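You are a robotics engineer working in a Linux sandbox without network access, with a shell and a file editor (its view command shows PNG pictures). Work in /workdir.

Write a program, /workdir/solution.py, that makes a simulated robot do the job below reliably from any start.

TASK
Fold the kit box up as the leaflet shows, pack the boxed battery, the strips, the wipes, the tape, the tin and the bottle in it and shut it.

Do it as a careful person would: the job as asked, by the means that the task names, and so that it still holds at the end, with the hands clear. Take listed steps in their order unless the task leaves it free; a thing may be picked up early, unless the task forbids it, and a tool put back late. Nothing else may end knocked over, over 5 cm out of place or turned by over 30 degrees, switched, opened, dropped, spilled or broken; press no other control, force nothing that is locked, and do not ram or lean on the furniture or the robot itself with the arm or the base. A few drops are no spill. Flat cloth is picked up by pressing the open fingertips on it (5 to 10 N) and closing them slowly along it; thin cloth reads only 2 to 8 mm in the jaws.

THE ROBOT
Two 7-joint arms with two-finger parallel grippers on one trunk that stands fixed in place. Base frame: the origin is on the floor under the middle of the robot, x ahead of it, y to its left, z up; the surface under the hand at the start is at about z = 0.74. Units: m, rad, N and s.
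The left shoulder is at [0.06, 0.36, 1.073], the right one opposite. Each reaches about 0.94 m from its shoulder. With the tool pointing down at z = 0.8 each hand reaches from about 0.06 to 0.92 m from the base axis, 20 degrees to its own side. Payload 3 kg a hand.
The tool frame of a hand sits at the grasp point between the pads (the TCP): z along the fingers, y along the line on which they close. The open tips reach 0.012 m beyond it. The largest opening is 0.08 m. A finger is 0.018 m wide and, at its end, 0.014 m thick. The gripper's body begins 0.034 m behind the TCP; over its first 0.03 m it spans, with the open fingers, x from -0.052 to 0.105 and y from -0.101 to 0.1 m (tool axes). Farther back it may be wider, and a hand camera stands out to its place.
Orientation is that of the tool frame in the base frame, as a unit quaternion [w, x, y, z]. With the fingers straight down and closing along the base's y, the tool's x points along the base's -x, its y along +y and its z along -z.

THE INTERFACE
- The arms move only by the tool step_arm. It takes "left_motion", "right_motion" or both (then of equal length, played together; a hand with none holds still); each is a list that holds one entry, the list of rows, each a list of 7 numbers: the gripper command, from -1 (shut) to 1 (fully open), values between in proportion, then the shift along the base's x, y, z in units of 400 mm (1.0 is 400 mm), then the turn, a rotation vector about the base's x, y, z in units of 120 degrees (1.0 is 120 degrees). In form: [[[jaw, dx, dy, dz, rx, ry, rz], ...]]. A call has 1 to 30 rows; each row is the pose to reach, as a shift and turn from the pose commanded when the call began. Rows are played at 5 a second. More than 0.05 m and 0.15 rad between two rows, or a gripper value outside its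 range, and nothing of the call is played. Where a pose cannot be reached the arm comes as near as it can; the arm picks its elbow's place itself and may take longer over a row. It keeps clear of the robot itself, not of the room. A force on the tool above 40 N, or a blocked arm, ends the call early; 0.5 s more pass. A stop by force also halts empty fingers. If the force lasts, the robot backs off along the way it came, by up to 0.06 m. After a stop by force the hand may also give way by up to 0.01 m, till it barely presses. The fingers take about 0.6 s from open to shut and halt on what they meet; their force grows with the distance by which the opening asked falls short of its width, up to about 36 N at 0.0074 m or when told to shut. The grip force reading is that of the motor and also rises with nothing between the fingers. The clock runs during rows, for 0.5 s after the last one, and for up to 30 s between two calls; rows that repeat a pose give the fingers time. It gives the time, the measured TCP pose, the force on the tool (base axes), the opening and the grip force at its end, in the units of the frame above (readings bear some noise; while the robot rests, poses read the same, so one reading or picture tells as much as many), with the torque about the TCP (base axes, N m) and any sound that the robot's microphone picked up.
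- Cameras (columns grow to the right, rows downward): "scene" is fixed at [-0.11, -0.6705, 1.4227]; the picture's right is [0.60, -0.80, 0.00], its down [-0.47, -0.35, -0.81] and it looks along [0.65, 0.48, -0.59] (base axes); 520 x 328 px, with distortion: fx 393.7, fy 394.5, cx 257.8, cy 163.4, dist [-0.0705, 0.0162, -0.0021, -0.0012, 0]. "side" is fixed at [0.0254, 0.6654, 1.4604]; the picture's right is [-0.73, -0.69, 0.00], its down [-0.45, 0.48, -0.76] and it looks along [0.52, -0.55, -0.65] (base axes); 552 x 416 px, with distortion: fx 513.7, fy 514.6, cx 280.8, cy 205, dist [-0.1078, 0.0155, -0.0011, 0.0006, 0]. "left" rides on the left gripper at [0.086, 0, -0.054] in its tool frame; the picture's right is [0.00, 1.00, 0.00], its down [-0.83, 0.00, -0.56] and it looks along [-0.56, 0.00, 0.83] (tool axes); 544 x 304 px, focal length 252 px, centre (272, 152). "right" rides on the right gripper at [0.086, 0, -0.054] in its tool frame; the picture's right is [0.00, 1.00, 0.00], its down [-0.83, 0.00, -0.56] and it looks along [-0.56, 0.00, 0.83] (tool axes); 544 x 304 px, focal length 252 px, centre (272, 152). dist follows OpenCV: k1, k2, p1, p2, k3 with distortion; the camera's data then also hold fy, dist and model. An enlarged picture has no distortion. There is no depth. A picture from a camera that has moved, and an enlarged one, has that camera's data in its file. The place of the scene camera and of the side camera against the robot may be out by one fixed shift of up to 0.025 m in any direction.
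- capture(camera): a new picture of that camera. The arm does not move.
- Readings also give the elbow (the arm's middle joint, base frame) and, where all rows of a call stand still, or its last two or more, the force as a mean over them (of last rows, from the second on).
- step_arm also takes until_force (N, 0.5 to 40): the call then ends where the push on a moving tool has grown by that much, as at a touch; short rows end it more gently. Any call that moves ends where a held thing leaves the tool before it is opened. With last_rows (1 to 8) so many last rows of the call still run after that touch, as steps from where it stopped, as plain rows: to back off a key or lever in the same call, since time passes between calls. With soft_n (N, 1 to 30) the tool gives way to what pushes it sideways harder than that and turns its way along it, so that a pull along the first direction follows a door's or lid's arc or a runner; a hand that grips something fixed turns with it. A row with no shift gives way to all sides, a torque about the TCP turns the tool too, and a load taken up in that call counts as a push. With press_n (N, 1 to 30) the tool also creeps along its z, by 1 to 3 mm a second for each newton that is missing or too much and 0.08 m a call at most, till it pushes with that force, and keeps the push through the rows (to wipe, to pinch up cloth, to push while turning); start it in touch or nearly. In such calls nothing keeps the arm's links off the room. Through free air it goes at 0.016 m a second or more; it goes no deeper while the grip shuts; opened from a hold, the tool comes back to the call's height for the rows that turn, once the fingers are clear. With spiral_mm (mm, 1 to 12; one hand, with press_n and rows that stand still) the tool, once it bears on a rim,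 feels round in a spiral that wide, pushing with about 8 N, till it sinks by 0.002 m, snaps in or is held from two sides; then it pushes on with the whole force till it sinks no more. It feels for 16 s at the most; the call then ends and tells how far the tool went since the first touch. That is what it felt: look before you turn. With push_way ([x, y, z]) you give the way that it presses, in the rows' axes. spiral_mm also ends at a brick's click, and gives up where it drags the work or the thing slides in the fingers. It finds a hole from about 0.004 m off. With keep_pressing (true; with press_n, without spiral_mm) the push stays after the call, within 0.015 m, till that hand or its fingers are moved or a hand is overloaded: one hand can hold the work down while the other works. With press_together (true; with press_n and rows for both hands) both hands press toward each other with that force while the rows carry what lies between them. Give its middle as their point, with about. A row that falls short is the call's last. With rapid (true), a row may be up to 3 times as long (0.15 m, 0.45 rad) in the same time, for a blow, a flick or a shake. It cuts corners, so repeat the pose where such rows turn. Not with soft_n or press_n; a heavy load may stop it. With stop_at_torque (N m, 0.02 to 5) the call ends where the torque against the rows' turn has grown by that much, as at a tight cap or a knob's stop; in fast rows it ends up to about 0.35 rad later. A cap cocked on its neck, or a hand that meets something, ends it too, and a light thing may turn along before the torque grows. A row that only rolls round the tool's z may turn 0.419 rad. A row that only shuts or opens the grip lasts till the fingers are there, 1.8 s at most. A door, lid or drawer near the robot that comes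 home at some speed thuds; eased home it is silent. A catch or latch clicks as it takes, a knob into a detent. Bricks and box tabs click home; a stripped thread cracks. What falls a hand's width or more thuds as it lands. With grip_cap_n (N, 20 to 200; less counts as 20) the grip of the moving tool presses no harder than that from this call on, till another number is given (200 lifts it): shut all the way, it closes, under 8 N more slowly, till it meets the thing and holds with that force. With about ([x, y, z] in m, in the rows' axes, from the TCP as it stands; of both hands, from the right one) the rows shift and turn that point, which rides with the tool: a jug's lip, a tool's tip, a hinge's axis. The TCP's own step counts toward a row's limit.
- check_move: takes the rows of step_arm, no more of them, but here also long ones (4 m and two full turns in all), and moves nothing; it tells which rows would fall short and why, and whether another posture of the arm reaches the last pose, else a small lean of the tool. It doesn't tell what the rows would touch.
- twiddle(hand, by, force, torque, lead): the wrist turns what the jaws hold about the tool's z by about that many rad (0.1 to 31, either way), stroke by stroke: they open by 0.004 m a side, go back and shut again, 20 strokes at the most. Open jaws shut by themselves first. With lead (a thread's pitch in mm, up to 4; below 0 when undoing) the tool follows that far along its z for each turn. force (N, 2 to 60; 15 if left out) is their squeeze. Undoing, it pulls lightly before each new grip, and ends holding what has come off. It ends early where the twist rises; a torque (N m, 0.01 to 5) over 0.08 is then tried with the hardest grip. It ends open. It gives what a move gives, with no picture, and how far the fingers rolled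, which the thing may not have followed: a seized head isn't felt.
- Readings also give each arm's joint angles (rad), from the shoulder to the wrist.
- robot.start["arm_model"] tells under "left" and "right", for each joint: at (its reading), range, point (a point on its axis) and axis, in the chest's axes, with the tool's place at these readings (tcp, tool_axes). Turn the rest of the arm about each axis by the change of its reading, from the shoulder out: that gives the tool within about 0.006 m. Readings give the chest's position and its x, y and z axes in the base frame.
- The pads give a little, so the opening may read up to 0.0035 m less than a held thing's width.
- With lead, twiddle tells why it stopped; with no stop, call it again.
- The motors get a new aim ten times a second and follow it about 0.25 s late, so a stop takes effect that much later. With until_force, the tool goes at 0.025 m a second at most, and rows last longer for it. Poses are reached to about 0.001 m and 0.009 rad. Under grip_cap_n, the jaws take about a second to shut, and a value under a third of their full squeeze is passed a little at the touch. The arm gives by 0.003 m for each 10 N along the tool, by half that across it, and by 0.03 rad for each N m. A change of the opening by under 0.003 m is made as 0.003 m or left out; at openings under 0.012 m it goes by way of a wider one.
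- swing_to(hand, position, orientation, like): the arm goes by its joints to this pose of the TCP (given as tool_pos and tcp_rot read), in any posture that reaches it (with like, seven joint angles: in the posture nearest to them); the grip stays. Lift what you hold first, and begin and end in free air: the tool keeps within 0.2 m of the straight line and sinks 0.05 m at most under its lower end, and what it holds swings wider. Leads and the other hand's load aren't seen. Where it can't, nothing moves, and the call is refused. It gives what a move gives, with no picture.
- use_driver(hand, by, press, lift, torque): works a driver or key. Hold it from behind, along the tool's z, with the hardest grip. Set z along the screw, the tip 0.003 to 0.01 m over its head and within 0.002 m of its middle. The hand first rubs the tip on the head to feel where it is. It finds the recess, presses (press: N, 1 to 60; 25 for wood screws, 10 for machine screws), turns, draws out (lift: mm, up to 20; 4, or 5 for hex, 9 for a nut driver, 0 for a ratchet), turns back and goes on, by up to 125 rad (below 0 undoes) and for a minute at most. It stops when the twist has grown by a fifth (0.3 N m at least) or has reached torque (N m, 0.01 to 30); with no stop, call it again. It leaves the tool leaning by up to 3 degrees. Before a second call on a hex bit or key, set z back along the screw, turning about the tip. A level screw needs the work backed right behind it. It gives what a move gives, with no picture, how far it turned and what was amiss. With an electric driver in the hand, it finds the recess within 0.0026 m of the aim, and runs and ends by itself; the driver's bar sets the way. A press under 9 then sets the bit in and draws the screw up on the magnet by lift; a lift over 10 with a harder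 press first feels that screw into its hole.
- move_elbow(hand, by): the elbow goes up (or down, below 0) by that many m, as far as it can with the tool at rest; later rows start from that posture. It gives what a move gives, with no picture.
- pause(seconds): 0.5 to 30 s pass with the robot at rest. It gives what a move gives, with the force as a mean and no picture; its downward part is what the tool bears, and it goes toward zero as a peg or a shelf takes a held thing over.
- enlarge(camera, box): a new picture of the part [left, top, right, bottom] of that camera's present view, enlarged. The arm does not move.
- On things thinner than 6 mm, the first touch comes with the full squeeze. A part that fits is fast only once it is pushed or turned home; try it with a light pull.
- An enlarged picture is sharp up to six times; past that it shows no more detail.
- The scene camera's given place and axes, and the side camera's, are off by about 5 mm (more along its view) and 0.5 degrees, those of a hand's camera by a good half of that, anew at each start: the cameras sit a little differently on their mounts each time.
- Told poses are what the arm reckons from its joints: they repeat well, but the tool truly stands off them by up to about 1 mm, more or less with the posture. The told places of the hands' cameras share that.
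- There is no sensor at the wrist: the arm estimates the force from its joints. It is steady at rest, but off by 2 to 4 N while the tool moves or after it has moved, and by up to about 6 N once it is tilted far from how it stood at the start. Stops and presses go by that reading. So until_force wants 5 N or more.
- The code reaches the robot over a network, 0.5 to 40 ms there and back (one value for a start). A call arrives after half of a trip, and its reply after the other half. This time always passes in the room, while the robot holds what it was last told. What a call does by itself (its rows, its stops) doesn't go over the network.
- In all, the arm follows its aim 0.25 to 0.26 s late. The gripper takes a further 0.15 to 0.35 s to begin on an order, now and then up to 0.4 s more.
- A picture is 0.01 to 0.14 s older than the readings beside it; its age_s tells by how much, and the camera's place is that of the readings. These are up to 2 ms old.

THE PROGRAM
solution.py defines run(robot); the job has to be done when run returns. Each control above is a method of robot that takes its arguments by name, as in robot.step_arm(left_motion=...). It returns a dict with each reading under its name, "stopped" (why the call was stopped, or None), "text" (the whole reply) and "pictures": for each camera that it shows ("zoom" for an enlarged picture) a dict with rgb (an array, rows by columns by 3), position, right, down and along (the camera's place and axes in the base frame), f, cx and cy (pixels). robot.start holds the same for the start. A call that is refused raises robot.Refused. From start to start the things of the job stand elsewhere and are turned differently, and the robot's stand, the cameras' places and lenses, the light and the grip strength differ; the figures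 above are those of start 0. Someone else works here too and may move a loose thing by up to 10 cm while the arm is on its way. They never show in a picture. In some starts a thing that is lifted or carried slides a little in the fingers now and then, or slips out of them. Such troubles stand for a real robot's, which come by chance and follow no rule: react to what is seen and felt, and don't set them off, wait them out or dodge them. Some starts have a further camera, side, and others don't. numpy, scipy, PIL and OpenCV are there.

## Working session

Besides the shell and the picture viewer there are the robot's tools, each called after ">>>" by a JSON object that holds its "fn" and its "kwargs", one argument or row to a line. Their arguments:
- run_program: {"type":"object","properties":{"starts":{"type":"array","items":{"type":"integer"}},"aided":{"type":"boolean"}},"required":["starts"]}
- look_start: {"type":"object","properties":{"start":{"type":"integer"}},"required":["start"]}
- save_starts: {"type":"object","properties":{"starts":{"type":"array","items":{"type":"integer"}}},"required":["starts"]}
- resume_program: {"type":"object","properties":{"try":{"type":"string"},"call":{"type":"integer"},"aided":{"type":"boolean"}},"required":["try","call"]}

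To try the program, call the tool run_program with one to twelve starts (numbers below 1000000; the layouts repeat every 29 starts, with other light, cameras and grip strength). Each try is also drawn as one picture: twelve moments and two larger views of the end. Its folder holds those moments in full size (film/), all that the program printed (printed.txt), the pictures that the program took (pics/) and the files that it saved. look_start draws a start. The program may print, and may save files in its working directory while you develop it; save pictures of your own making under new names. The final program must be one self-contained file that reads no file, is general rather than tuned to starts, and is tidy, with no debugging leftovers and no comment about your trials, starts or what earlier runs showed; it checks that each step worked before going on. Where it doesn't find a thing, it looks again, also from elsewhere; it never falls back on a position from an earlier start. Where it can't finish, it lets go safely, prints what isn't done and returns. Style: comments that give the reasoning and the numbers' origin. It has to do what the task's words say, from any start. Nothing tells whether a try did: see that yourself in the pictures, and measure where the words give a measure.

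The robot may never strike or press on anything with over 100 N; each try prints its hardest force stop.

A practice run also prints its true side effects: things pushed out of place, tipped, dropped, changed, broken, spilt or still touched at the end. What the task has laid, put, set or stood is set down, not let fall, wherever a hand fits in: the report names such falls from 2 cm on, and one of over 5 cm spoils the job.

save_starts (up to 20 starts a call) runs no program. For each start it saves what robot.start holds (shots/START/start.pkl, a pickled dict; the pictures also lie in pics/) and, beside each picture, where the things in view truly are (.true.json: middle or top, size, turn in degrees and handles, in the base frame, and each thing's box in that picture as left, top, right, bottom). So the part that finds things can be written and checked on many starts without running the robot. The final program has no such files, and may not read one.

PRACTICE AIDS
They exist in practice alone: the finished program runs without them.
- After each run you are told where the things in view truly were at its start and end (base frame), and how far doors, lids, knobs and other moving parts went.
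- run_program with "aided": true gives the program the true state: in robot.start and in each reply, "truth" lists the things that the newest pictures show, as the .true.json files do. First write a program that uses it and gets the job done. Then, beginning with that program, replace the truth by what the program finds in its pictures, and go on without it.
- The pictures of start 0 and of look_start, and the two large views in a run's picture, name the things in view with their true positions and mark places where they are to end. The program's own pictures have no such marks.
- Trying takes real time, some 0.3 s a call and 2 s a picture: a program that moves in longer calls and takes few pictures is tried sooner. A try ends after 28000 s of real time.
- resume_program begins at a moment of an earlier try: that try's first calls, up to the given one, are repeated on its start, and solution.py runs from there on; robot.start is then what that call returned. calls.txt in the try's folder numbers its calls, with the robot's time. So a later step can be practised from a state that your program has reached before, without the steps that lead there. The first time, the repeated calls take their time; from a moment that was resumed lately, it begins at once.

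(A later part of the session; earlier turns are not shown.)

```bash
cd /workdir && cat dev/core.py
```

```text
import collections
import itertools
import re

import cv2
import numpy as np
from scipy.spatial.transform import Rotation

DEG = np.pi / 180
UP = np.array([0.0, 0.0, 1.0])
TIP = np.array([0.0, 0.0, 12.0])
TABLE = 740.0
CARD = 3.0
HANDS = ('left', 'right')
SHOULDERS = {'left': np.array([60.0, 360.0]), 'right': np.array([60.0, -360.0])}


class Upset(Exception):
    """Something is not as expected: the hands let go, look again and repeat the step."""


# ---------------------------------------------------------------- geometry

def sin(a):
    return np.sin(a * DEG)


def cos(a):
    return np.cos(a * DEG)


def wrap(a, period=360):
    return (a + period / 2) % period - period / 2


def heading(a):
    return np.array([cos(a), sin(a), 0.0])


def bearing(way):
    return np.arctan2(way[1], way[0]) / DEG


def turn(axis, degrees):
    return cv2.Rodrigues(np.array(axis, float) * degrees * DEG)[0]


def attitude(camera, lean=0.0, toward=0.0):
    """Fingers down, the camera side facing `camera`; the hand's top then leans `toward` (headings, degrees)."""
    x = heading(camera)
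    return turn(heading(toward + 90), lean) @ np.column_stack([x, np.cross(-UP, x), -UP])


def block(xs, ys, zs):
    return np.array(list(itertools.product(xs, ys, zs)), float)


class Frame:
    """The box's own axes: u toward the robot, v toward the lid, w up from the table."""

    def __init__(self, x, y, yaw, mirror=False):
        self.origin, self.yaw, self.mirror = np.array([x, y, TABLE]), yaw, mirror
        self.axes = turn(UP, yaw) @ np.diag([-1.0 if mirror else 1.0, 1, 1])
        self.flip = np.diag([1, -1.0 if mirror else 1.0, 1])

    def point(self, p):
        return self.origin + np.array(p, float) @ self.axes.T

    def local(self, p):
        return (np.array(p, float) - self.origin) @ self.axes

    def way(self, d):
        return [float(a) for a in self.axes @ np.array(d, float)]

    def pose(self, p, R, part=TIP):
        """The TCP pose that puts the tool's point `part` at p."""
        return self.point(np.array(p, float) - R @ np.array(part, float)), self.axes @ R @ self.flip

    def unpose(self, pose, part=TIP):
        R = self.axes.T @ pose[1] @ self.flip
        return self.local(pose[0]) + R @ np.array(part, float), R


# ---------------------------------------------------------------- the hands

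def hand_blocks(opening):
    """The hand as blocks (x range, y range, lowest z) in tool axes: fingers, their roots, body, plug box, camera, wrist."""
    gap = opening / 2
    fingers = [(-9, 9, *sorted((s * gap, s * (gap + thick))), z) for s in (1, -1) for thick, z in ((14, 12), (27, -14))]
    return np.array(fingers + [(-31, 31, -101, 101, -34), (-54, -30, -16, 16, -47), (30, 105, -16, 16, -50), (-55, 55, -55, 55, -115)])


def hand_corners(p, R):
    """Points on the lower edges of the hand whose fingertips are at p."""
    corners = [block((x0, x1), np.linspace(y0, y1, 2 + int((y1 - y0) / 60)), (z,)) for x0, x1, y0, y1, z in hand_blocks(0)]
    return (np.vstack(corners) - TIP) @ R.T + p


def gap_to(points, pose, blocks):
    """How far the points stay from the blocks, which go on upward because the hand comes from above."""
    q = ((points - pose[0]) @ pose[1])[:, None]
    x0, x1, y0, y1, z = blocks.T
    return np.maximum.reduce([x0 - q[..., 0], q[..., 0] - x1, y0 - q[..., 1], q[..., 1] - y1, q[..., 2] - z]).min(initial=500)


def tool_pose(reading, hand):
    w, x, y, z = reading[hand + '_tcp_rot']
    return np.array(reading[hand + '_tool_pos']) * 1000, Rotation.from_quat([x, y, z, w]).as_matrix()


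def robot_parts(reading):
    """Convex bodies around the fingers, hands and wrists, to be left out of the pictures."""
    parts = []
    for hand in HANDS:
        (p, R), gap = tool_pose(reading, hand), reading[hand + '_opening'] * 500
        own = [np.vstack([block((-9, 9), (s * gap, s * (gap + 14)), (low,)), block((-9, 9), (s * gap, s * (gap + thick)), (high,))])
               for s in (1, -1) for low, high, thick in ((12, -9, 14), (-6, -36, 27))]
        own += [block((-54, 31), (-102, 102), (-36, -115)), block((-50, 50), (-50, 50), (-115, -260))]
        parts += [corners @ R.T + p for corners in own]
    return parts


class Arms:
    """Plays poses (base frame; position, rotation and perhaps an opening) and keeps track of what was commanded."""

    def __init__(self, robot):
        self.robot, self.last = robot, robot.start
        self.aim = {hand: self.pose(hand) for hand in HANDS}
        self.jaw = {hand: self.opening(hand) for hand in HANDS}
        self.unsure = set()

    def pose(self, hand):
        return tool_pose(self.last, hand)

    def opening(self, hand):
        return self.last[hand + '_opening'] * 1000

    def force(self, hand):
        return np.array(self.last[hand + '_wrist_force'], float)

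    def heard(self, sound):
        return sum(line.count(sound) for line in self.last['text'].splitlines() if line.startswith('heard'))

    def route(self, hand, poses, opening=None, step=40.0, twist=8.0):
        """Rows through the poses, at most `step` mm and `twist` degrees apart."""
        (p0, R0), rows, jaw = self.aim[hand], [], self.jaw[hand] if opening is None else opening
        for p, R, *more in poses:
            jaw = more[0] if more else jaw
            # The wrist can't swing its camera through straight ahead, so the roll always goes the other way round.
            roll = bearing(R[:, 0]) % 360 - bearing(R0[:, 0]) % 360
            tilt = Rotation.from_matrix(turn(UP, -roll) @ R @ R0.T).as_rotvec() / DEG
            n = int(max(1, np.ceil(np.linalg.norm(p - p0) / step), np.ceil(np.hypot(roll, np.linalg.norm(tilt)) / twist)))
            rows += [(p0 + (p - p0) * k, turn(UP, roll * k) @ turn(tilt, k) @ R0, jaw) for k in np.arange(1, n + 1) / n]
            p0, R0 = p, R
        return rows

    def play(self, routes, may_stop=False, carrying=False, **options):
        """Plays each hand's rows. A stop is an upset, unless it may stop: then the answer tells whether it got through."""
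        n, done, slips = max(map(len, routes.values())), 0, 0
        routes = {hand: rows + rows[-1:] * (n - len(rows)) for hand, rows in routes.items()}
        while done < n:
            end, motions = min(n, done + 30), {}
            for hand, rows in routes.items():
                p0, R0 = self.aim[hand]
                motions[hand] = np.array([[np.clip(jaw / 40 - 1, -1, 1), *(p - p0) / 400,
                                           *Rotation.from_matrix(R @ R0.T).as_rotvec() / (120 * DEG)] for p, R, jaw in rows[done:end]])
                end = min([end, *done + np.flatnonzero(abs(motions[hand][:, 1:]).max(1) > 0.99)])
            self.last = self.robot.step_arm(**{hand + '_motion': [rows[:end - done].tolist()] for hand, rows in motions.items()}, **options)
            why = self.last['stopped'] or ('out of reach' if 'out of reach' in self.last['text'] else None)
            for hand, rows in routes.items():
                p, R, self.jaw[hand] = rows[end - 1]
                if 'press_n' in options:
                    # The press has crept along its way; the aim lies 1 mm beyond the tool for each 4 N.
                    way = np.array(options['push_way'])
                    p = p + way * (way @ (self.pose(hand)[0] - p) - 0.25 * way @ self.force(hand))
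                self.aim[hand] = self.pose(hand) if why else (p, R)
                if why or 'press_n' in options:
                    self.unsure.add(hand)
            if why and 'left the tool' in why and not carrying and slips < 6:
                # A finger that slides off a panel it pushes reads like a lost load: go on from that row.
                row = re.search(r'row (\d+)', why)
                end, slips = done + (int(row.group(1)) - 1 if row else 0), slips + 1
            elif why and (why == 'out of reach' or not may_stop):
                raise Upset(why)
            elif why:
                return False
            done = end
        return True

    def move(self, hand, *poses, opening=None, step=40.0, twist=8.0, free=False, **options):
        through = self.play({hand: self.route(hand, poses or [self.aim[hand]], opening, step, twist)}, **options)
        if free and through:
            self.resync(hand)
        return through

    def press(self, hand, poses, force, way, **options):
        return self.move(hand, *poses, press_n=force, push_way=way, **options)

    def go(self, poses, **options):
        """Moves through free air with one hand or both, and stands still long enough for a sharp picture."""
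        self.play({hand: self.route(hand, way + way[-1:] * 2) for hand, way in poses.items()}, **options)
        for hand in poses:
            self.resync(hand)

    def resync(self, hand):
        """In free air the tool stands where it is commanded, which a press or a stop has left unknown."""
        if hand in self.unsure or np.linalg.norm(self.pose(hand)[0] - self.aim[hand][0]) > 1.5:
            self.aim[hand] = self.pose(hand)
            self.unsure.discard(hand)

    def pause(self, seconds):
        self.last = self.robot.pause(seconds=seconds)
```

```bash
cd /workdir && sed -n 1,420p dev/job.py
```

```text
# ---------------------------------------------------------------- the job

# Fingertips, attitude and opening of each hand for the first looks. The cameras face three ways, which shows their
# errors on the mounts, and the fingers hide other parts of the table when open than when shut.
SURVEY = (((380, 260, 1140), (180, 12, 0), (380, -300, 1140), (180, 12, 0), 80),
          ((380, 260, 1140), (180, 12, 0), (380, -300, 1140), (180, 12, 0), 0),
          ((520, 170, 1080), (90, 0, 0), (520, -230, 1080), (270, 0, 0), 0),
          ((720, 300, 1090), (20, 15, 200), (720, -350, 1090), (340, 15, 160), 80))
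SECOND_LOOK = (((620, 380, 1090), (180, 10, 0), (620, -430, 1090), (180, 10, 0), 80),
               ((480, 420, 1060), (90, 20, 270), (480, -480, 1060), (270, 20, 90), 80),
               ((780, 330, 1090), (90, 10, 270), (780, -380, 1090), (270, 10, 90), 80))
# Where each item goes (u, v, heading of its length): one layer, with 6 mm around it and the fingers as it is set
# down in this order, and clear of where the wings and the flap come in.
SLOTS = {'battery': (-40, -26, 0), 'strips': (-5, 40, 90), 'wipes': (50, 5, 0),
         'tape': (53, -47, 90), 'tin': (54, 54, 90), 'bottle': (-60, 40, 90)}
# The fingertips take an item 7 mm above its foot, which puts the pads on the middle of its sides.
GRIP_HEIGHT = 7.0
Grasp = collections.namedtuple('Grasp', 'cost hand R width opening plain')


class Job:
    """F is the hand at the box's front wall, B the one at its lid. Places are in the box's axes unless said otherwise."""

    def __init__(self, robot):
        self.robot, self.arms = robot, Arms(robot)
        self.mounts = {hand: np.zeros(6) for hand in HANDS}
        self.folds, self.items, self.held, self.done = {}, {}, {}, []
        self.misses = 0

    # ------------------------------------------------------------ looking

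    def view(self, hand):
        picture = self.robot.capture(camera=hand)['pictures'][hand]
        keep(self, picture, hand)  # DEV
        return View(picture, hand, self.mounts[hand], robot_parts(self.arms.last))

    def look_round(self, stations):
        views = []
        for left, left_attitude, right, right_attitude, opening in stations:
            ways = {}
            for hand, p, angles in (('left', left, left_attitude), ('right', right, right_attitude)):
                q, Q = self.arms.aim[hand]
                ways[hand] = [(np.r_[q[:2], max(q[2], 1060)], Q), (np.array(p, float), attitude(*angles), opening)]
            self.arms.go(ways)
            views += [self.view(hand) for hand in HANDS]
        return views

    def survey(self):
        """Finds the blank, and by its known outline the cameras' errors; then the table's edge, the leaflet and the items."""
        views = self.look_round(SURVEY)
        fit = fit_box(views[:4], search_box(views[:4], Frame(500, 0, 0), {}, range(0, 360, 6)), {}, {})
        mounts = {hand: np.zeros(6) for hand in HANDS}
        fit = fit_box(views, fit.place, {}, {}, mounts, (8, 4, 3, 3))
        log('survey', fit.share, mounts)  # DEV
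        if fit.share < 0.85:
            raise Upset('the blank is not seen at one place in all the pictures')
        mirror = abs(wrap(fit.place.yaw)) < 90
        self.mounts, self.box = mounts, Frame(*fit.place.origin[:2], fit.place.yaw, mirror)
        self.F, self.B = HANDS[::-1] if mirror else HANDS
        self.edge, self.leaflet = find_table_edge(views, self.box), find_leaflet(views, self.box)
        if self.leaflet is None:
            raise Upset('the leaflet is not seen')
        self.find_items(views, ITEMS)
        if len(self.items) < len(ITEMS):
            views += self.look_round(SECOND_LOOK)
            self.find_items(views, ITEMS)
        self.clutter = find_clutter(views, self.box, self.leaflet, self.edge, self.items)
        # Between the outermost things that lie on it, there is surely table.
        ys = [spot.middle[1] for spot in self.items.values()] + list(self.box.point([(0, -190, 0), (0, 300, 0)])[:, 1])
        self.span = min(ys) - 10, max(ys) + 10
        log('edge', np.round(self.edge, 2), 'leaflet', self.leaflet.middle.round(), 'clutter', len(self.clutter) // 3, {n: s.middle[:2].round().tolist() for n, s in self.items.items()})  # DEV
        # A close look tells a camera's shift on its mount from its turn.
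        self.arms.go({hand: [(np.array([480.0, y, 1060]), attitude(180))] for hand, y in zip(HANDS, (250, -250))})
        self.hover({self.F: ((40, -110), attitude(0), 0), self.B: ((40, 230), attitude(0), 0)})
        views, mounts = views[:8] + [self.view(hand) for hand in HANDS], dict(mounts)
        fit = fit_box(views, self.box, {}, {}, mounts, (6, 4, 3))
        log('survey', fit.share, mounts)  # DEV
        if fit.share > 0.93:
            self.mounts, self.box = mounts, fit.place

    def find_items(self, views, names, radius=np.inf):
        """Notes where the pictures show these items on the table; answers with those that they don't show."""
        missing = []
        for name in names:
            def possible(p):
                near = name not in self.items or np.linalg.norm(p - self.items[name].middle) < radius
                return near and p[0] > self.edge[0] + self.edge[1] * p[1] - 10 and self.leaflet.gap(p) > 10
            spot = agree(views, name, TABLE, possible)
            if spot:
                self.items[name] = spot
            else:
                missing.append(name)
        return missing

    def loose(self):
        return {name: spot for name, spot in self.items.items() if name not in self.done}

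    def stand_back(self, apart=0):
        """Both hands go up to where their cameras, between them, see all of the box."""
        ways = {}
        for hand, v in ((self.F, -110 - apart), (self.B, 230 + apart)):
            p, R = self.tip(hand)
            ways[hand] = [self.box.pose([p[0], p[1], max(p[2], self.top() + 40)], R), self.box.pose([100, v, 260], attitude(0, 12, 180)) + (0,)]
        self.arms.go(ways)

    def inspect(self, *guesses):
        """Measures the box's place and folds. Each guess names folds that may have changed, and what they may be now."""
        self.stand_back()
        views, unsure = [self.view(hand) for hand in HANDS], {name for guess in guesses for name in guess}
        slack = {name: 30 if name in unsure else 2 for name in {*unsure, *self.folds} if name not in ('top', 'inner') or name in unsure}
        for far in (False, True):
            fits, place = [], self.box
            for guess in guesses or ({},):
                folds = {**self.folds, **guess}
                for span in (40, 10) if far else ():
                    place = search_box(views, place, folds, place.yaw + np.linspace(-span, span, 17))
                fits.append(fit_box(views, place, folds, slack))
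            fit = max(fits, key=lambda f: f.share)
            seen(self, 'inspect', fit, views)  # DEV
            if fit.share > 0.8 and fit.unsure < 1.5:
                self.box, self.folds = fit.place, fit.folds
                self.find_items(views, self.loose(), 130)
                return
        raise Upset('the box is not seen as it should be')

    def check(self, *hands):
        """A look from where the hands are now, to be sure that the box still lies there, and to the millimetre."""
        views = [self.view(hand) for hand in hands or HANDS]
        fit = fit_box(views, self.box, self.folds, {name: 1 for name in self.folds}, reaches=(12, 6, 4, 3), off=3)
        seen(self, 'check', fit, views)  # DEV
        if fit.share < 0.55:
            raise Upset('the box has moved')
        self.box = fit.place
        return views

    # ------------------------------------------------------------ simple moves

    def tip(self, hand, part=TIP):
        return self.box.unpose(self.arms.aim[hand], part)

    def top(self):
        """The height of the box's highest point, with the walls' 53 mm as the least."""
        return max(53, box_points(self.box, self.folds)[:, 2].max() - TABLE)

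    def lift(self, hand, height=90):
        p, R = self.tip(hand)
        self.arms.move(hand, self.box.pose([p[0], p[1], max(p[2], height)], R), free=True)

    def hover(self, goals, height=90):
        """Brings each hand over its goal (place, attitude, opening), by way of the given height."""
        ways = {}
        for hand, (p, R, opening) in goals.items():
            q, Q = self.tip(hand)
            ways[hand] = [self.box.pose([q[0], q[1], max(q[2], height)], Q), self.box.pose([p[0], p[1], height], R) + (opening,)]
        self.arms.go(ways)

    def descend(self, hand, p, R, part=TIP):
        """At 90 mm/s, so that meeting something unforeseen ends in a moderate force."""
        self.arms.move(hand, self.box.pose(p, R, part), step=18, free=True)

    def touch(self, hand, p, R, part=TIP, deeper=3.0):
        """Feels down for the card at p and answers with its height. The force reading may jump as a move begins."""
        for _ in range(3):
            through = self.arms.move(hand, self.box.pose(p - UP * deeper, R, part), step=1.5, until_force=7, may_stop=True)
            height = self.box.unpose(self.arms.pose(hand), part)[0][2]
            if through or height < p[2] + 1.5:
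                break
        if abs(height - p[2]) > 3:
            raise Upset('the card is not felt where it should be')
        self.arms.aim[hand] = self.box.pose([p[0], p[1], height], R, part)
        return height

    def bear(self, hand, force):
        self.arms.press(hand, [self.arms.aim[hand]] * 3, force, [0, 0, -1], keep_pressing=True, may_stop=True)
        self.hold_force = force

    def hold(self, hand, u, v, R, force=25):
        """Pins the card to the table with the shut fingers, and goes on pressing."""
        self.hover({hand: ((u, v), R, 0)})
        p = np.array([u, v, CARD + (block((-9, 9), (-13, 13), (0,)) @ R[2]).max()])
        self.descend(hand, p + UP * 5, R)
        self.touch(hand, p, R)
        self.bear(hand, force)

    def hold_for(self, holder, u, v, R, force, hand, p, Q, opening=0):
        """One hand pins the box while the other waits over its work at p; both look before and after."""
        self.hover({holder: ((u, v), R, 0), hand: (p, Q, opening)})
        self.check()
        self.hold(holder, u, v, R, force)
        self.check(hand)

    # ------------------------------------------------------------ folding

    def meet_edge(self, hand, holder, edge, out, R, part, push):
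        """Sets the side of the shut fingers against a flat panel's edge, hard enough to lift it by friction."""
        arms, at, o = self.arms, self.box.pose, heading(out)
        # The arm's height is unsure by 1 mm and the card is 3 mm thick, so its top is felt first, where table bears it.
        inward = next((d for d in range(9, 70, 5) if self.on_table(edge - o * (d - 9)) > 4), 70)
        gauge = edge - o * inward
        # The hand goes across low down, where its wrist passes under the other arm.
        p, Q = self.tip(hand, part)
        arms.go({hand: [at([p[0], p[1], 30], Q, part), at(gauge + UP * 30, R, part)]})
        self.descend(hand, gauge + UP * 7, R, part)
        top = self.touch(hand, gauge + UP * CARD, R, part)
        arms.move(hand, at(gauge + UP * (top + 3), R, part), at(edge + o * 5 + UP * (top + 3), R, part), step=8)
        arms.move(hand, *[at(edge + o * 5 + UP * (top - d), R, part) for d in (0, 1, 1.6, 2.2)], may_stop=True)
        show(self, f'down {top:.1f}', hand)  # DEV
        if arms.force(holder)[2] < 0.5 * self.hold_force:
            self.bear(holder, self.hold_force)
        arms.move(hand, at(edge - o * 0.5 + UP * (top - 2.2), R, part), step=2, may_stop=True)
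        arms.press(hand, [arms.aim[hand]] * 7, push, self.box.way(-o))
        show(self, 'preload', hand, holder)  # DEV
        return top - 2.2

    def on_table(self, p):
        x, y, _ = self.box.point(p)
        return x - self.edge[0] - self.edge[1] * y

    def fold_panel(self, name, hand, holder, crease, aside, length, camera, angle, lean=0):
        """Lifts a flat panel by its edge and pushes it over to `angle`; held there for 6 s, it stays at 0.6 of that.

        The hard pushes go through `crease`, in line with the holder, or they would spin the box. The last part is
        done `aside` from there, where the two hands can pass each other.
        """
        arms, at, out = self.arms, self.box.pose, PANELS[name][2]
        crease, o, R, way = np.r_[crease, 0.0], heading(out), attitude(camera), self.box.way(-heading(out))
        part, now = TIP + np.array([9, 13, 0]) * np.round(R.T @ -o), self.folds.get(name, 0)

        def rise(p, a, start):
            return at(p + UP * length * (sin(a) - sin(start)) - o * length * (cos(start) - cos(a)), R, part)

        if now < 9:
            # The crease takes up to 6.5 N at the edge, and friction gives half of the push. That carries the edge to
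            # 32 degrees, from where it springs back to 12 mm above the table: enough for the finger's side.
            push = 22 if name == 'flap' else 20
            low = self.meet_edge(hand, holder, crease + o * length, out, R, part, push)
            p = self.tip(hand, part)[0]
            arms.press(hand, [rise(p, a, 0) for a in [*np.arange(1, 10, 1.25), *range(10, 33, 2)] + [32] * 6], push, way)
            show(self, 'lifted', hand)  # DEV
            q = self.box.unpose(arms.pose(hand), part)[0]
            give = (q - crease) @ o - np.sqrt(max(length ** 2 - (q[2] - low) ** 2, 0))
            if abs(give) > 9:
                raise Upset(f'the {name} did not come up')
            crease, now = crease + o * (give + 1), 15
            arms.move(hand, at(q + o * 3 + UP * 8, R, part), at(crease + o * (length + 7) + UP * (q[2] + 8), R, part), step=15, free=True)
        else:
            self.hover({hand: (crease + o * (length * cos(min(now, 85)) + 22), R, 0)}, 60)
        p = crease + o * (length * cos(min(now, 85)) + 3.5) + UP * max(2.5, length * sin(now) - 12)
        arms.move(hand, at(p + o * 3, R, part), at(p, R, part), step=15, may_stop=True)
        if now < 50:
            arms.press(hand, [rise(p, a, now) for a in [now] * 5 + [*np.arange(now + 2, 54, 3)]], 11, way)
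        show(self, '54', hand)  # DEV
        crease, p = crease + aside, crease + o * (length * cos(max(now, 58)) + 1.5) + UP * (length * sin(max(now, 58)) - 13)
        arms.move(hand, at(p, R, part), at(p + aside, R, part), step=12)
        show(self, 'aside', hand)  # DEV
        # Up to the vertical the edge rests on the finger's side; beyond it the finger's corner bears 12 mm from the edge.
        r = length - 12
        arc = [at(crease + o * (length * cos(a) + 1.5) + UP * (length * sin(a) - 11.5), R, part) for a in (68, 76, 84) if a > now - 4]
        over = [at(crease + o * (r * cos(a) + 1.5 * sin(a)) + UP * (1.5 + r * sin(a) - 1.5 * cos(a)),
                   attitude(camera, lean * min(1, (a - 92) / 40), out), part) for a in np.linspace(92, angle, int((angle - 92) / 8) + 1)]
        arms.move(hand, *arc, *over)
        show(self, 'folded', hand)  # DEV
        arms.pause(6)
        arms.move(hand, *over[-2::-2], at(crease + o * 20 + UP * r, R, part), free=True)
        self.folds[name] = 0.58 * angle

    def expect(self, name, least, most=180):
        self.inspect(*[{name: a} for a in (self.folds.get(name, 0), 45, 15, 0)])
        if not least <= self.folds[name] <= most:
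            raise Upset(f'the {name} stands at {self.folds[name]:.0f} degrees')

    def fold_side(self, name):
        """Beyond 140 degrees the ears would be bent back by the flat walls."""
        s = 1 if 'near' in name else -1
        # The near side is folded by the hand that it points to, so that the arms don't cross.
        t = -1 if s > 0 and (self.box.axes[1, 0] > 0) ^ (self.F == 'left') ^ (self.misses % 2 == 1) else 1
        hand, holder = (self.F, self.B)[::t]
        if self.folds.get(name, 0) < 72:
            R = attitude(0, 25, 155 * t) if s > 0 else attitude(0, 12, 90)
            self.hold_for(holder, -40 * s, 47 * t, R, 30, hand, (s * 166, -70 * t), attitude(0))
            self.fold_panel(name, hand, holder, (s * 106.5, 38 * t), np.array([0, -108 * t, 0]), 50, 0, 140, 15)
            self.expect(name, 72)

    def fold_ear(self, name):
        """Pinches an ear and turns it about its crease: a finger's push would bend the side instead."""
        su, sv = 1 if 'near' in name else -1, 1 if 'back' in name else -1
        arms, (hand, holder) = self.arms, (self.B, self.F)[::sv]
        tilt, start = turn([0, 1, 0], su * 4), self.folds.get(name, 0)

        def grip(a, height=31):
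            spin = tilt @ turn(UP, su * sv * a)
            return [su * 106.5, sv * 85.7, 1.5] + spin @ [0, sv * 38, height], spin @ attitude(-90 * su * sv)

        def sweep(angles):
            arms.move(hand, *[self.box.pose(*grip(a)) for a in angles])

        if arms.force(holder)[2] > 12 and self.tip(holder)[0][2] < 12:
            self.hover({hand: (*grip(start), 40)}, 75)
            self.check(hand)
        else:
            self.hold_for(holder, 0, -170 if sv > 0 else 215, attitude(0, 10, -90 * sv), 25, hand, *grip(start), 40)
        self.descend(hand, *grip(start))
        arms.move(hand, opening=0, grip_cap_n=20)
        show(self, 'pinched', hand)  # DEV
        if not 1.2 < arms.opening(hand) < 6:
            raise Upset(f'the {name} is not between the fingers')
        try:
            sweep(np.arange(start + 7, 154, 7.5).tolist() + [154])
        finally:
            spin = tilt.T @ self.box.unpose(arms.pose(hand))[1] @ attitude(-90 * su * sv).T
            self.folds[name] = max(start, 0.58 * ((su * sv * bearing(spin[:, 0]) + 20) % 360 - 20))
        arms.pause(6)
        pinched = arms.opening(hand) > 1.2
        sweep(np.linspace(154, 90, 9)[1:])
        arms.move(hand, opening=30)
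        arms.move(hand, self.box.pose(*grip(90, 80)), free=True)
        show(self, 'ear released', hand)  # DEV
        if not pinched:
            self.folds[name] = start
            raise Upset(f'the {name} slipped from the fingers')

    def raise_front(self):
        """Front wall, wall top and inner wall lie as one chain. Lifted by its end and held, it stays 20 mm up."""
        arms, hand, R, way = self.arms, self.F, attitude(0), self.box.way([0, 1, 0])
        self.hold_for(self.B, 0, 20, attitude(0, 10, 90), 25, hand, (0, -200), R)
        at = self.box.pose
        part = TIP - [0, 13, 0]
        self.meet_edge(hand, self.B, np.array([0, -194.3, 0]), -90, R, part, 14)
        p = self.tip(hand, part)[0]
        arms.press(hand, [at(p + [0, h * h / 190, h], R, part) for h in [1, 2, 3, 4, 6, 8, *range(10, 62, 3)] + [61] * 14], 14, way)
        show(self, 'lifted', hand)  # DEV
        p[1] = self.box.unpose(arms.pose(hand), part)[0][1] - 61 * 61 / 190
        arms.move(hand, *[at(p + [0, h * h / 190, h], R, part) for h in (55, 48, 41, 34, 27)], at([0, -200, 24], R, part))
        arms.move(hand, at([0, -206, 24], R, part), step=10, free=True)
        self.folds.update(front=9, top=6, inner=1)

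    def roll_front(self):
        """Pushes the front wall up, then the wall top and the inner wall over the ears and down into the tray."""
        arms, hand, R, part = self.arms, self.F, attitude(0), TIP - [0, 13, 0]

        def pushing(front, top, inner, r, opening, lean):
            """The leading finger's corner on the inner wall, r from its crease, with the three creases at these angles."""
            def along(a):
                return np.array([0, -cos(a), sin(a)])
            slope = front + top + inner
            p = [0, -89, 1.5] + 50 * along(front) + 7 * along(front + top) + r * along(slope) + 1.5 * along(slope - 90)
            return self.box.pose(p, attitude(0, lean, 90), TIP - [0, opening / 2 + 13, 0]) + (opening,)

        self.hold(self.B, 0, 215, attitude(0, 10, 90), 12)
        self.check()
        at, way = self.box.pose, self.box.way([0, 1, 0])
        arms.move(hand, at([0, -200, 13], R, part), at([0, -194, 13], R, part), step=4)
        arms.press(hand, [arms.aim[hand]] * 5, 7, way)
        show(self, 'engaged', hand)  # DEV
        p = self.tip(hand, part)[0]
        arms.press(hand, [at(p + [0, h * h / 130 + h * 0.3, h], R, part) for h in range(3, 53, 3)], 7, way)
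        show(self, 'up', hand)  # DEV
        # The crease with the longest lever gives first: the front wall until the ears stop it, then the wall top.
        # The hand leans in so that the finger keeps its lever when the inner wall comes down on the ears.
        for states in (((48, 12, 11, 38, 0, 0), (66, 10, 9, 38, 0, 0), (83, 8, 7, 38, 0, 0), (91, 11, 9, 37, 25, 0)),
                       ((92, 25, 13, 36, 50, 0), (91, 45, 13, 35, 50, 8), (88, 58, 13, 34, 50, 15), (88, 72, 13, 34, 50, 25)),
                       ((89, 78, 23, 34, 50, 33), (89, 78, 41, 34, 50, 42), (89, 80, 53, 34, 50, 45))):
            arms.move(hand, *[pushing(*state) for state in states], step=4, twist=2.5)
            show(self, f'roll {states[-1]}', hand)  # DEV
        # The hand rights itself and closes, one finger inside the inner wall and one outside the front wall.
        arms.move(hand, *[at([0, inner, w], attitude(0, lean, 90), TIP - [0, (inner - outer) / 2, 0]) + (inner - outer,)
                          for inner, outer, w, lean in ((-64, -114, 37, 28), (-61, -106, 33, 12), (-60, -94, 29, 0),
                                                        (-61, -92, 22, 0), (-63, -91, 17, 0))], step=2.5, twist=2.5)
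        show(self, 'rolled', hand)  # DEV

    def latch_front(self):
        """With both walls pinched, the palm presses the wall top down and rocks; eased, the two tabs click into their slots."""
        arms, at, hand, R, down = self.arms, self.box.pose, self.F, attitude(0), [0, 0, -1]
        self.lift(self.B)
        arms.move(hand, at([0, -81, 17], R) + (20,), step=4)
        clicks = 0
        for rock in (2, 2.5, 3, 3):
            arms.move(hand, at([0, -85.7, 11], R), step=2, free=True, may_stop=True)
            arms.move(hand, *[at([0, -85.7, 11], R)] * 3, opening=8.3, grip_cap_n=200)
            show(self, 'squeezed', hand)  # DEV
            arms.move(hand, at([0, -85.7, -1], R), step=1.5, may_stop=True)
            clicks += arms.heard('click')
            show(self, 'down', hand)  # DEV
            arms.press(hand, [at([0, -85.7, -1], attitude(0, rock * a, 90)) for a in (1, 1, -1, -1) * 3 + (0, 0)], 30, down, may_stop=True)
            clicks += arms.heard('click')
            show(self, 'rocked', hand)  # DEV
            arms.press(hand, [arms.aim[hand]] * 8, 30, down, opening=12, may_stop=True)
            clicks += arms.heard('click')
            show(self, 'eased', hand)  # DEV
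            if clicks >= 2:
                break
        arms.move(hand, at([0, -85.7, 12], R), step=4, may_stop=True)
        arms.move(hand, opening=70)
        self.lift(hand)
        return clicks

    def fold_front(self):
        self.raise_front()
        self.roll_front()
        clicks = self.latch_front()
        self.inspect(dict(front=89, top=88, inner=91), dict(front=52, top=52, inner=45), dict(front=9, top=6, inner=1))
        if clicks < 2 or self.folds['front'] < 83:
            raise Upset('the tabs are not in their slots')
        self.folds.update(top=88, inner=91)

    def fold_flap(self):
        """The flap is left short of square, so that it bears on the inner wall: its friction keeps the lid shut."""
        if self.folds.get('flap', 0) < 70:
            self.hold_for(self.F, 0, 195, attitude(-90, 25, -90), 30, self.B, (0, 350), attitude(90))
            self.fold_panel('flap', self.B, self.F, (0, 307), np.zeros(3), 41, 90, 132)
            self.expect('flap', 70)

    def fold_wing(self, name):
        """The wings are left beyond square, so that they pass inside the side walls."""
        if self.folds.get(name, 0) >= 89:
            return
        if 'near' in name:
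            self.hold_for(self.F, -50, 226, attitude(-90, 22, -90), 30, self.B, (156, 248), attitude(90))
```

```bash
cd /workdir && sed -n 420,804p dev/job.py
```

```text
            self.hold_for(self.F, -50, 226, attitude(-90, 22, -90), 30, self.B, (156, 248), attitude(90))
            self.fold_panel(name, self.B, self.F, (102, 248), np.array([0, 26, 0]), 41.5, 90, 165)
        else:
            # With the hands' bodies along v, they stay clear of the leaflet.
            self.hold_for(self.F, 50, 197, attitude(0), 30, self.B, (-153, 276), attitude(0))
            self.fold_panel(name, self.B, self.F, (-102, 209), np.array([0, 65, 0]), 41.5, 0, 165, 20)
        self.expect(name, 89)

    def on_lid(self, back, lid, r, R, edge):
        """The finger's point `edge` on the lid's outside, r from its crease; the lid's end rests on its side while it is low."""
        def along(a):
            return np.array([0, cos(a), sin(a)])
        slope, low = back + lid, back + lid < 90
        p = [0, 89, 1.5] + 50 * along(back) + (168 if low else r) * along(slope) + 1.5 * along(slope - 90)
        return self.box.pose(p, R, TIP + edge - UP * 16 * low)

    def fold_back(self):
        """Raises the back wall against the ears. The lid's weight takes it down to about 30 degrees again."""
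        arms, F, B, flap = self.arms, self.F, self.B, self.folds['flap']

        def grip(a):
            return ([0, 89, 1.5] + turn([1, 0, 0], a) @ [0, 218 + 20 * cos(flap), 20 * sin(flap)],
                    turn([1, 0, 0], flap - 90 + min(a, 48)) @ attitude(0))

        def lifting(slope, lid=8):
            return self.on_lid(slope - lid, lid, 152, attitude(90, np.clip(60 - slope * 2 / 3, 0, 45), 90), [-9, 0, 0])

        # The empty tray would tip, so F holds it by the front wall.
        start = self.folds.get('back', 0) + self.folds.get('lid', 0)
        self.hover({F: ((0, -85.7), attitude(0), 40), B: (*grip(start), 40)}, self.top() + 37)
        self.check()
        self.descend(F, [0, -85.7, 30], attitude(0))
        arms.move(F, opening=0, grip_cap_n=20)
        if start < 20:
            self.descend(B, *grip(start))
            arms.move(B, opening=0, grip_cap_n=20)
            show(self, 'pinched', B, F)  # DEV
            if arms.opening(B) < 1.2:
                raise Upset('the flap is not between the fingers')
            arms.move(B, *[self.box.pose(*grip(a)) for a in np.arange(start + 3, 58, 3)])
            arms.pause(3)
            arms.move(B, *[self.box.pose(*grip(a)) for a in range(54, 26, -3)])
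            arms.move(B, opening=50)
            p, R = self.tip(B)
            arms.move(B, self.box.pose(p - R[:, 2] * 45, R))
            show(self, 'clear', B)  # DEV
        p, R = self.box.unpose(lifting(25))
        self.hover({B: (p + [0, 35, 0], R, 0)}, 200)
        self.descend(B, p + [0, 35, 0], R)
        arms.move(B, *[lifting(slope) for slope in (25, 35, 45, 60, 75, 88)], lifting(102, 12), step=10)
        show(self, 'up', B)  # DEV
        arms.pause(2)
        arms.move(B, *[lifting(slope) for slope in (88, 75, 60, 48)], step=20)
        p, R = self.tip(B)
        arms.move(B, self.box.pose(p + [0, 40, 0], R))
        arms.move(F, opening=50)
        self.folds.update(back=30, lid=3)
        self.inspect(*[dict(back=a, lid=b) for a, b in ((30, 3), (45, 3), (15, 0), (0, 0))])
        if self.folds['back'] + self.folds['lid'] < 20:
            raise Upset('the back wall did not come up')

    # ------------------------------------------------------------ making room

    def make_room(self):
        """Slides the box to where the hands reach it and clear the leaflet; items that lie in the way go aside first."""
        to_fold = [name for name in STEPS if name not in self.done]
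        for _ in range(6):
            goal, blocked, cost = plan_place(self.box, self.folds, to_fold, self.leaflet, self.edge, self.loose(), 'near side' in self.done)
            if to_fold[0] == 'back':
                raised = {**self.folds, 'back': 33}
                blocked += [name for name, spot in self.loose().items() if self.choose_grasp(name, spot, raised).cost > 50]
            log('plan', goal.origin[:2].round(), round(goal.yaw), blocked, round(cost, 1))  # DEV
            if blocked:
                self.put_aside(blocked[0], goal)
            elif goal is not self.box:
                self.slide(goal)
            else:
                return
            self.inspect()

    def slide(self, goal):
        """Pressing on the blank doesn't drag it, so it is led by the near side wall."""
        arms, hand, R = self.arms, self.B, turn([0, 1, 0], 6) @ attitude(90)
        p = np.array([106.5 + 22 * sin(6), 50, 22])
        self.hover({hand: (p, R, 50), self.F: ((100, -200), attitude(0), 0)}, self.top() + 37)
        self.check()
        self.descend(hand, p, R)
        arms.move(hand, opening=0, grip_cap_n=30)
        show(self, 'pinched', hand)  # DEV
        if not 1.2 < arms.opening(hand) < 12:
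            raise Upset('the side wall is not between the fingers')
        now = np.r_[self.box.origin[:2], goal.yaw + wrap(self.box.yaw - goal.yaw)]
        places = [Frame(*slide_way(now, np.r_[goal.origin[:2], goal.yaw], k), goal.mirror) for k in np.linspace(0, 1, 7)]
        try:
            arms.move(hand, *[place.pose(p + UP, R) for place in places], step=6, twist=2, carrying=True)
        finally:
            self.box = min(places, key=lambda place: np.linalg.norm(place.pose(p, R)[0] - arms.pose(hand)[0]))
        show(self, 'slid', hand)  # DEV
        arms.move(hand, opening=40)

    # ------------------------------------------------------------ carrying (base frame)

    def obstacles(self, but, folds=None):
        others = [item_points(name, spot) for name, spot in self.items.items() if name != but]
        return np.vstack([box_points(self.box, folds or self.folds), self.clutter, *others])

    def choose_grasp(self, name, spot, folds=None):
        """The plainest grip that the arm reaches and that keeps the hand off the box, the leaflet and the other things."""
        length, width, height, _ = ITEMS[name]
        p = spot.middle + UP * (GRIP_HEIGHT - height / 2)
        hand = min(HANDS, key=lambda h: np.linalg.norm(p[:2] - SHOULDERS[h]))
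        points = self.obstacles(name, folds)
        points = points[np.linalg.norm((points - p)[:, :2], axis=1) < 260]
        sides = [(a, width) for a in (range(0, 360, 15) if name in ROUND else (spot.yaw, spot.yaw + 180))]
        sides += [(spot.yaw + a, length) for a in (90, 270) if name in ('wipes', 'strips')]
        grasps = []
        for (camera, across), lean, spare in itertools.product(sides, (0, 15, -15, 28, -28), (22, 10)):
            R, opening, away = attitude(camera, lean, camera), min(across + spare, 80), abs(camera % 360 - 180)
            tcp = p + UP * 9 * abs(sin(lean)) - R @ TIP
            cost = away / 120 + 3 * (lean != 0) + abs(lean) / 15 + 4 * (across != width) + (spare < 20)
            # The wrist rolls 130 degrees toward the other arm's side and well past the back on its own.
            cost += 60 * (away > 172 or (camera % 360 - 180) * (1 if hand == 'left' else -1) > 122)
            cost += 60 * (np.linalg.norm((tcp - 210 * R[:, 2])[:2] - SHOULDERS[hand]) > REACH + 5)
            if cost < min((g.cost for g in grasps), default=np.inf):
                blocks = hand_blocks(opening)
                gap = min(gap_to(points, (tcp, R), blocks[:4]) + 3, gap_to(points, (tcp, R), blocks[4:]) - 3,
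                          self.leaflet.gap(hand_corners(tcp + R @ TIP, R)).min() - 5)
                grasps.append(Grasp(cost + 100 * (gap < 3) + max(0, 14 - gap) / 4, hand, R, across, opening, lean == 0 and across == width))
        return min(grasps, key=lambda g: g.cost)

    def travel(self, hand, p, R, opening=None):
        """Brings the fingertips to p, as low as is clear on the way: what slips then doesn't fall far."""
        name, (q, Q) = self.held.get(hand), self.arms.aim[hand]
        q, points = q + Q @ TIP, self.obstacles(name)
        blocks = np.vstack([hand_blocks(self.arms.jaw[hand] if name else 80), [(-55, 55, -36, 36, 22)][:bool(name)] or np.empty((0, 5))])
        for z in np.arange(p[2], TABLE + 320, 15):
            way = [(np.r_[q[:2], max(q[2], z)] - Q @ TIP, Q), (np.r_[p[:2], z] - R @ TIP, R)]
            rows = self.arms.route(hand, way, step=25, twist=12)[len(self.arms.route(hand, way[:1], step=25)):]
            if all(gap_to(points, row, blocks) > 6 and self.leaflet.gap(hand_corners(row[0] + row[1] @ TIP, row[1])).min() > 8 for row in rows[:-1]):
                break
        way[1] += (self.arms.jaw[hand] if opening is None else opening,)
        self.arms.go({hand: way + [(p - R @ TIP, R)]}, carrying=bool(name))

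    def park(self, hand):
        """Out of the other hand's way, with the tray in view."""
        p, R = self.tip(hand)
        goal = [100, -290 if hand == self.F else 380, 260]
        if np.linalg.norm(p - goal) > 30:
            self.arms.go({hand: [self.box.pose([p[0], p[1], max(p[2], self.top() + 40)], R), self.box.pose(goal, attitude(0, 12, 180))]})

    def seek(self, name):
        """Looks for an item that isn't where it was: from above the box, then all over the table."""
        for stations in (None, SURVEY[:2], SURVEY[2:] + SURVEY[:1], SECOND_LOOK + SURVEY[:1]):
            if stations is None:
                self.stand_back()
            views = self.look_round(stations) if stations else [self.view(hand) for hand in HANDS]
            if not self.find_items(views, [name], np.inf if stations else 200):
                return
        raise Upset(f'the {name} is not seen')

    def pick(self, name):
        """Looks at the item from just above it, takes it and answers with the grasp."""
        arms, height = self.arms, ITEMS[name][2]
        if name not in self.items:
            self.seek(name)
        for _ in range(5):
            spot = self.items[name]
            grasp = self.choose_grasp(name, spot)
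            log('grasp', name, spot.middle.round(), round(spot.yaw), f'cost {grasp.cost:.1f}', grasp.hand, round(bearing(grasp.R[:, 0])), grasp.opening, grasp.plain)  # DEV
            if grasp.cost > 55:
                raise Upset(f'there is no room to take the {name}')
            hand, R = grasp.hand, grasp.R
            self.park(HANDS[hand == 'left'])
            self.travel(hand, np.r_[spot.middle[:2], TABLE + 70], R, grasp.opening)
            view = self.view(hand)
            spots = [s for s in find_item(view, name, spot.middle[2] - height / 2, spot.middle, 130) if s.score > 0.62]
            item_seen(self, name, spots, view)  # DEV
            if not spots:
                self.seek(name)
                continue
            self.items[name] = seen_at = min(spots, key=lambda s: np.linalg.norm(s.middle - spot.middle))
            spin = wrap(seen_at.yaw - spot.yaw, 180)
            if np.linalg.norm(seen_at.middle - spot.middle) > 10 or abs(spin) > 10:
                continue
            R = turn(UP, spin) @ R
            tcp = seen_at.middle + UP * (GRIP_HEIGHT - height / 2 + 9 * abs(R[2, 0])) - R @ TIP
            arms.move(hand, (tcp + UP * 45, R), (tcp + UP * 22, R), step=15)
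            if not self.lower(hand, tcp, R):
                raise Upset(f'a finger met something beside the {name}')
            arms.move(hand, opening=0, grip_cap_n=20)
            show(self, 'gripped', hand)  # DEV
            if not -6 < arms.opening(hand) - grasp.width < 3:
                raise Upset(f'the {name} is not between the fingers')
            self.held[hand] = name
            arms.move(hand, (tcp + UP * 20, R), step=10, carrying=True)
            return grasp._replace(R=R)
        raise Upset(f'the {name} is not seen from close by')

    def lower(self, hand, tcp, R, slack=2.0):
        """Feels down to this pose; answers whether it came within `slack` of it before it met something."""
        for _ in range(3):
            before = self.arms.pose(hand)[0][2]
            if self.arms.move(hand, (tcp, R), step=5, until_force=8, may_stop=True, carrying=hand in self.held):
                return True
            if 'left the tool' in self.arms.last['stopped']:
                raise Upset('it slipped from the fingers')
            if before - self.arms.pose(hand)[0][2] < 1 and self.arms.force(hand)[2] > 8:
                break
        return self.arms.pose(hand)[0][2] - tcp[2] < slack

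    def set_down(self, name, grasp, middle, R, spare):
        """Sets the held item down with its middle at this place, which its place in the fingers is allowed for."""
        arms, hand, height = self.arms, grasp.hand, ITEMS[name][2]
        below = UP * (height / 2 - GRIP_HEIGHT - 9 * abs(R[2, 0]))
        local = self.box.local(middle)
        self.travel(hand, np.r_[middle[:2], TABLE + 72], R)
        if not -6 < arms.opening(hand) - grasp.width < 3:
            raise Upset(f'the {name} slipped from the fingers')
        views = self.check() if middle[2] - height / 2 > TABLE + 1 else [self.view(h) for h in HANDS]
        middle = self.box.point(local) if middle[2] - height / 2 > TABLE + 1 else middle
        held = arms.pose(hand)[0] + R @ TIP + below
        spots = [s for s in find_item(views[HANDS.index(hand)], name, held[2] - height / 2, held, 25) if s.score > 0.5]
        along = heading(bearing(R[:, 0]))
        off = along * np.clip((spots[0].middle - held) @ along, -20, 20) if spots else 0
        log('in hand', name, [(round(s.score, 2), ((s.middle - held) @ turn(UP, bearing(along))).round(1).tolist(), round(wrap(s.yaw - bearing(along), 180))) for s in spots])  # DEV
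        tcp = middle - off - below - R @ TIP
        arms.move(hand, (np.r_[tcp[:2], arms.aim[hand][0][2]], R), carrying=True)
        if not self.lower(hand, tcp, R, 10):
            raise Upset(f'the {name} met something on its way down')
        show(self, 'set', hand)  # DEV
        arms.move(hand, opening=min(grasp.width + spare, 80))
        del self.held[hand]
        self.items[name] = Spot(middle, bearing(along) + 90 * (grasp.width != ITEMS[name][1]), 1)
        arms.move(hand, (tcp + UP * 25, R), step=8)
        arms.go({hand: [(tcp + UP * 75, R)]})

    def put_aside(self, name, goal):
        """To the nearest free place where it is out of the box's way and easy to take again."""
        spot, (length, _, height, _) = self.items[name], ITEMS[name]
        places = block(np.arange(self.edge[0] + 60, 760, 15), np.arange(*self.span, 15), (TABLE + height / 2,))
        floor = Floor({**self.folds, 'back': 0, 'lid': 0}, [n for n in STEPS if n not in self.done])
        others = np.vstack([self.clutter, *[item_points(n, s) for n, s in self.items.items() if n != name]])
        now, then = np.r_[self.box.origin[:2], goal.yaw + wrap(self.box.yaw - goal.yaw)], np.r_[goal.origin[:2], goal.yaw]
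        room = [floor.gap(Frame(*slide_way(now, then, k), goal.mirror).local(places)) - 15 for k in np.linspace(0, 1, 5)]
        room.append(np.linalg.norm(places[:, None, :2] - others[None, :, :2], axis=2).min(1) - 25)
        room = np.min(room, 0) - length / 2
        best = (np.inf,)
        for k in np.argsort(np.linalg.norm(places - spot.middle, axis=1) + 20 * np.maximum(-room, 0))[:40]:
            for yaw in (0,) if name in ROUND else (0, 90):
                cost = self.choose_grasp(name, Spot(places[k], yaw, 1), {**self.folds, 'back': max(33, self.folds.get('back', 0))}).cost
                best = min(best, (cost + np.linalg.norm(places[k] - spot.middle) / 100 + max(-room[k], 0), k, yaw))
        _, k, yaw = best
        log('aside', name, places[k], yaw, best[0])  # DEV
        grasp = self.pick(name)
        camera = bearing(self.choose_grasp(name, Spot(places[k], yaw, 1)).R[:, 0])
        camera += wrap(90 - camera, 180) * 0 + (90 if camera % 360 < 180 else -90) * (grasp.width != ITEMS[name][1])
        self.set_down(name, grasp, places[k], turn(UP, camera - bearing(grasp.R[:, 0])) @ grasp.R, 14)

    def pack(self, name):
        if name in self.items and not self.choose_grasp(name, self.items[name]).plain:
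            self.put_aside(name, self.box)
        grasp = self.pick(name)
        if not grasp.plain:
            raise Upset(f'the {name} has moved to an awkward place')
        u, v, along = SLOTS[name]
        middle = self.box.point([u, v, CARD + ITEMS[name][2] / 2])
        self.set_down(name, grasp, middle, self.box.pose([0, 0, 0], attitude(-along))[1], 5)
        view = self.view(grasp.hand)
        spots = [s for s in find_item(view, name, TABLE + CARD, middle, 20) if s.score > 0.45]
        item_seen(self, name, spots, view)  # DEV

    # ------------------------------------------------------------ shutting

    def shut(self):
        """B brings the lid over and holds it; F tucks the flap in behind the inner wall and presses the lid home."""
        arms, F, B = self.arms, self.F, self.B
        R, toe, heel, flap = attitude(-90, 45, -90), TIP - [9, 0, 0], TIP + [9, 0, 0], self.folds['flap']

        def pushing(back, lid, r, lean, opening):
            outer = back + lid < 90 or lean < 180 - back - lid
            return self.on_lid(back, lid, r, attitude(0, lean, 90), [0, opening / 2 + 13 * outer, 0]) + (opening,)

        def tucking(lid, flap, off=0):
            def along(a):
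                return np.array([0, cos(a), sin(a)])
            p = [0, 89, 51.5] + 168 * along(90 + lid) + 26 * along(90 + lid + flap) + (1.5 + off) * along(lid + flap)
            return self.box.pose(p, attitude(-90, 25, -90), toe)

        way = [(slope - 6, 6, 0, min(35, 60 - slope * 0.6), 0) for slope in (25, 35, 45, 60, 75, 88)]
        way += [(89, lid, 152, 8, 0) for lid in (12, 25, 38, 50)]
        now = self.folds['back'] + self.folds['lid']
        way = [state for state in way if state[0] + state[1] > min(now - 15, 138)]
        p, Q = self.box.unpose(pushing(*way[0]))
        self.hover({F: ((0, -110), R, 0), B: (p + [0, 30, 0], Q, 0)}, max(220, self.top() + 30))
        self.check()
        at = self.box.pose
        # F is a stop before the front wall, or B's push would slide the box.
        self.descend(F, [0, -100, 45], R, toe)
        arms.move(F, at([0, -91, 45], R, toe), step=3)
        self.descend(B, p + [0, 30, 0], Q)
        arms.move(B, *[pushing(*state) for state in way], step=11)
        show(self, 'over', B, F)  # DEV
        # B opens as it goes down the lid, till its rear finger stands behind the back wall as the stop for F's push.
        arms.move(B, *[pushing(90, *state) for state in ((52, 148, 10, 20), (54, 140, 12, 40), (56, 130, 14, 60), (60, 112, 17, 80),
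                                                        (66, 88, 21, 80), (72, 62, 24, 80), (72, 74.5, 23.5, 80))], step=6, twist=3)
        show(self, 'straddle', B, F)  # DEV
        arms.move(F, at([0, -115, 48], R, toe), tucking(72, flap, 30), step=15)
        arms.move(F, tucking(72, flap, 5), step=8)
        arms.move(F, *[tucking(*state) for state in ((72, flap), (72, max(flap, 85)), (72, 95), (73, 106), (75, 106), (77.5, 104))], step=2)
        show(self, 'tucked', F, B)  # DEV
        arms.move(B, pushing(90, 78, 75, 18, 80), step=3)
        show(self, 'follow', B, F)  # DEV
        p, Q = self.tip(F)
        arms.move(F, at(p + [0, -20, 4], Q), step=5)
        arms.move(F, at(p + [0, -20, 45], Q), at([0, -62, 98], Q, heel), step=15)
        show(self, 'off flap', F, B)  # DEV
        arms.move(F, *[at([0, -66, h], Q, heel) for h in (80, 53)], step=2.5)
        show(self, 'pressed', F, B)  # DEV
        arms.pause(5)
        self.lift(B, 150)
        arms.move(F, at([0, -66, 62], Q, heel), step=3)
        self.folds.update(back=88, lid=92, flap=88)
        self.stand_back()
        arms.pause(5)
        self.inspect(dict(back=88, lid=92, flap=88), dict(back=84, lid=80, flap=80), dict(back=75, lid=57, flap=70), dict(back=60, lid=45, flap=70))
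        if self.folds['back'] + self.folds['lid'] < 177:
            raise Upset('the lid has not stayed shut')

    # ------------------------------------------------------------ the whole

    def let_go(self):
        """Sets down what a hand still holds and takes both hands clear."""
        arms = self.arms
        for hand in HANDS:
            arms.aim[hand] = arms.pose(hand)
            name = self.held.get(hand)
            if name and arms.opening(hand) > 10:
                p, R = self.items[name].middle + UP * (GRIP_HEIGHT - ITEMS[name][2] / 2), arms.pose(hand)[1]
                self.travel(hand, np.r_[p[:2], TABLE + 72], R)
                self.lower(hand, p + UP * 9 * abs(R[2, 0]) - R @ TIP, R)
            if arms.jaw[hand] < arms.opening(hand) - 0.7:
                arms.move(hand, opening=min(arms.opening(hand) + (10 if name else 30), 80), may_stop=True)
            self.held.pop(hand, None)
        for hand in HANDS:
            p, R = arms.pose(hand)
            arms.move(hand, (p + UP * 10, R), (p + UP * 30, R), step=8, free=True, may_stop=True)

    def step(self, name, fresh):
        if name == 'survey':
            return self.survey()
        if not fresh:
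            self.inspect(*GUESSES.get(name, ({name: a} for a in (self.folds.get(name, 0), 45, 15, 0)) if name in PANELS else ()))
        if name not in ITEMS or name == 'battery' or not fresh:
            self.make_room()
        if name in ITEMS:
            self.pack(name)
        elif name in ('front', 'flap', 'back', 'lid'):
            {'front': self.fold_front, 'flap': self.fold_flap, 'back': self.fold_back, 'lid': self.shut}[name]()
        else:
            {'side': self.fold_side, 'ear': self.fold_ear, 'wing': self.fold_wing}[name.split()[-1]](name)

    def work(self, steps=None):
        for name in steps or STEPS:
            self.misses = 0
            for attempt in range(4):
                try:
                    log(f'==== {name} #{self.robot.n} t={self.arms.last["clock"]:.0f}')  # DEV
                    if attempt:
                        self.let_go()
                    self.step(name, not attempt)
                    self.done.append(name)
                    break
                except (Upset, self.robot.Refused) as why:
                    log('!!!! UPSET', why, traceback.extract_tb(why.__traceback__)[1:][-4:] and [f.name for f in traceback.extract_tb(why.__traceback__)[1:]])  # DEV
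                    self.misses += 'out of reach' in str(why)
            else:
                self.let_go()
                return


STEPS = ('survey', 'near side', 'far side', 'near front ear', 'far front ear', 'near back ear', 'far back ear', 'front', 'flap',
         'near wing', 'far wing', 'back', *ITEMS, 'lid')
GUESSES = {'front': (dict(front=89, top=88, inner=91), dict(front=52, top=52, inner=45), dict(front=9, top=6, inner=1)),
           'back': [dict(back=a, lid=b) for a, b in ((30, 3), (45, 3), (15, 0), (0, 0))],
           'lid': (dict(back=88, lid=92, flap=88), dict(back=75, lid=57, flap=70), dict(back=60, lid=30), dict(back=30, lid=3))}
```

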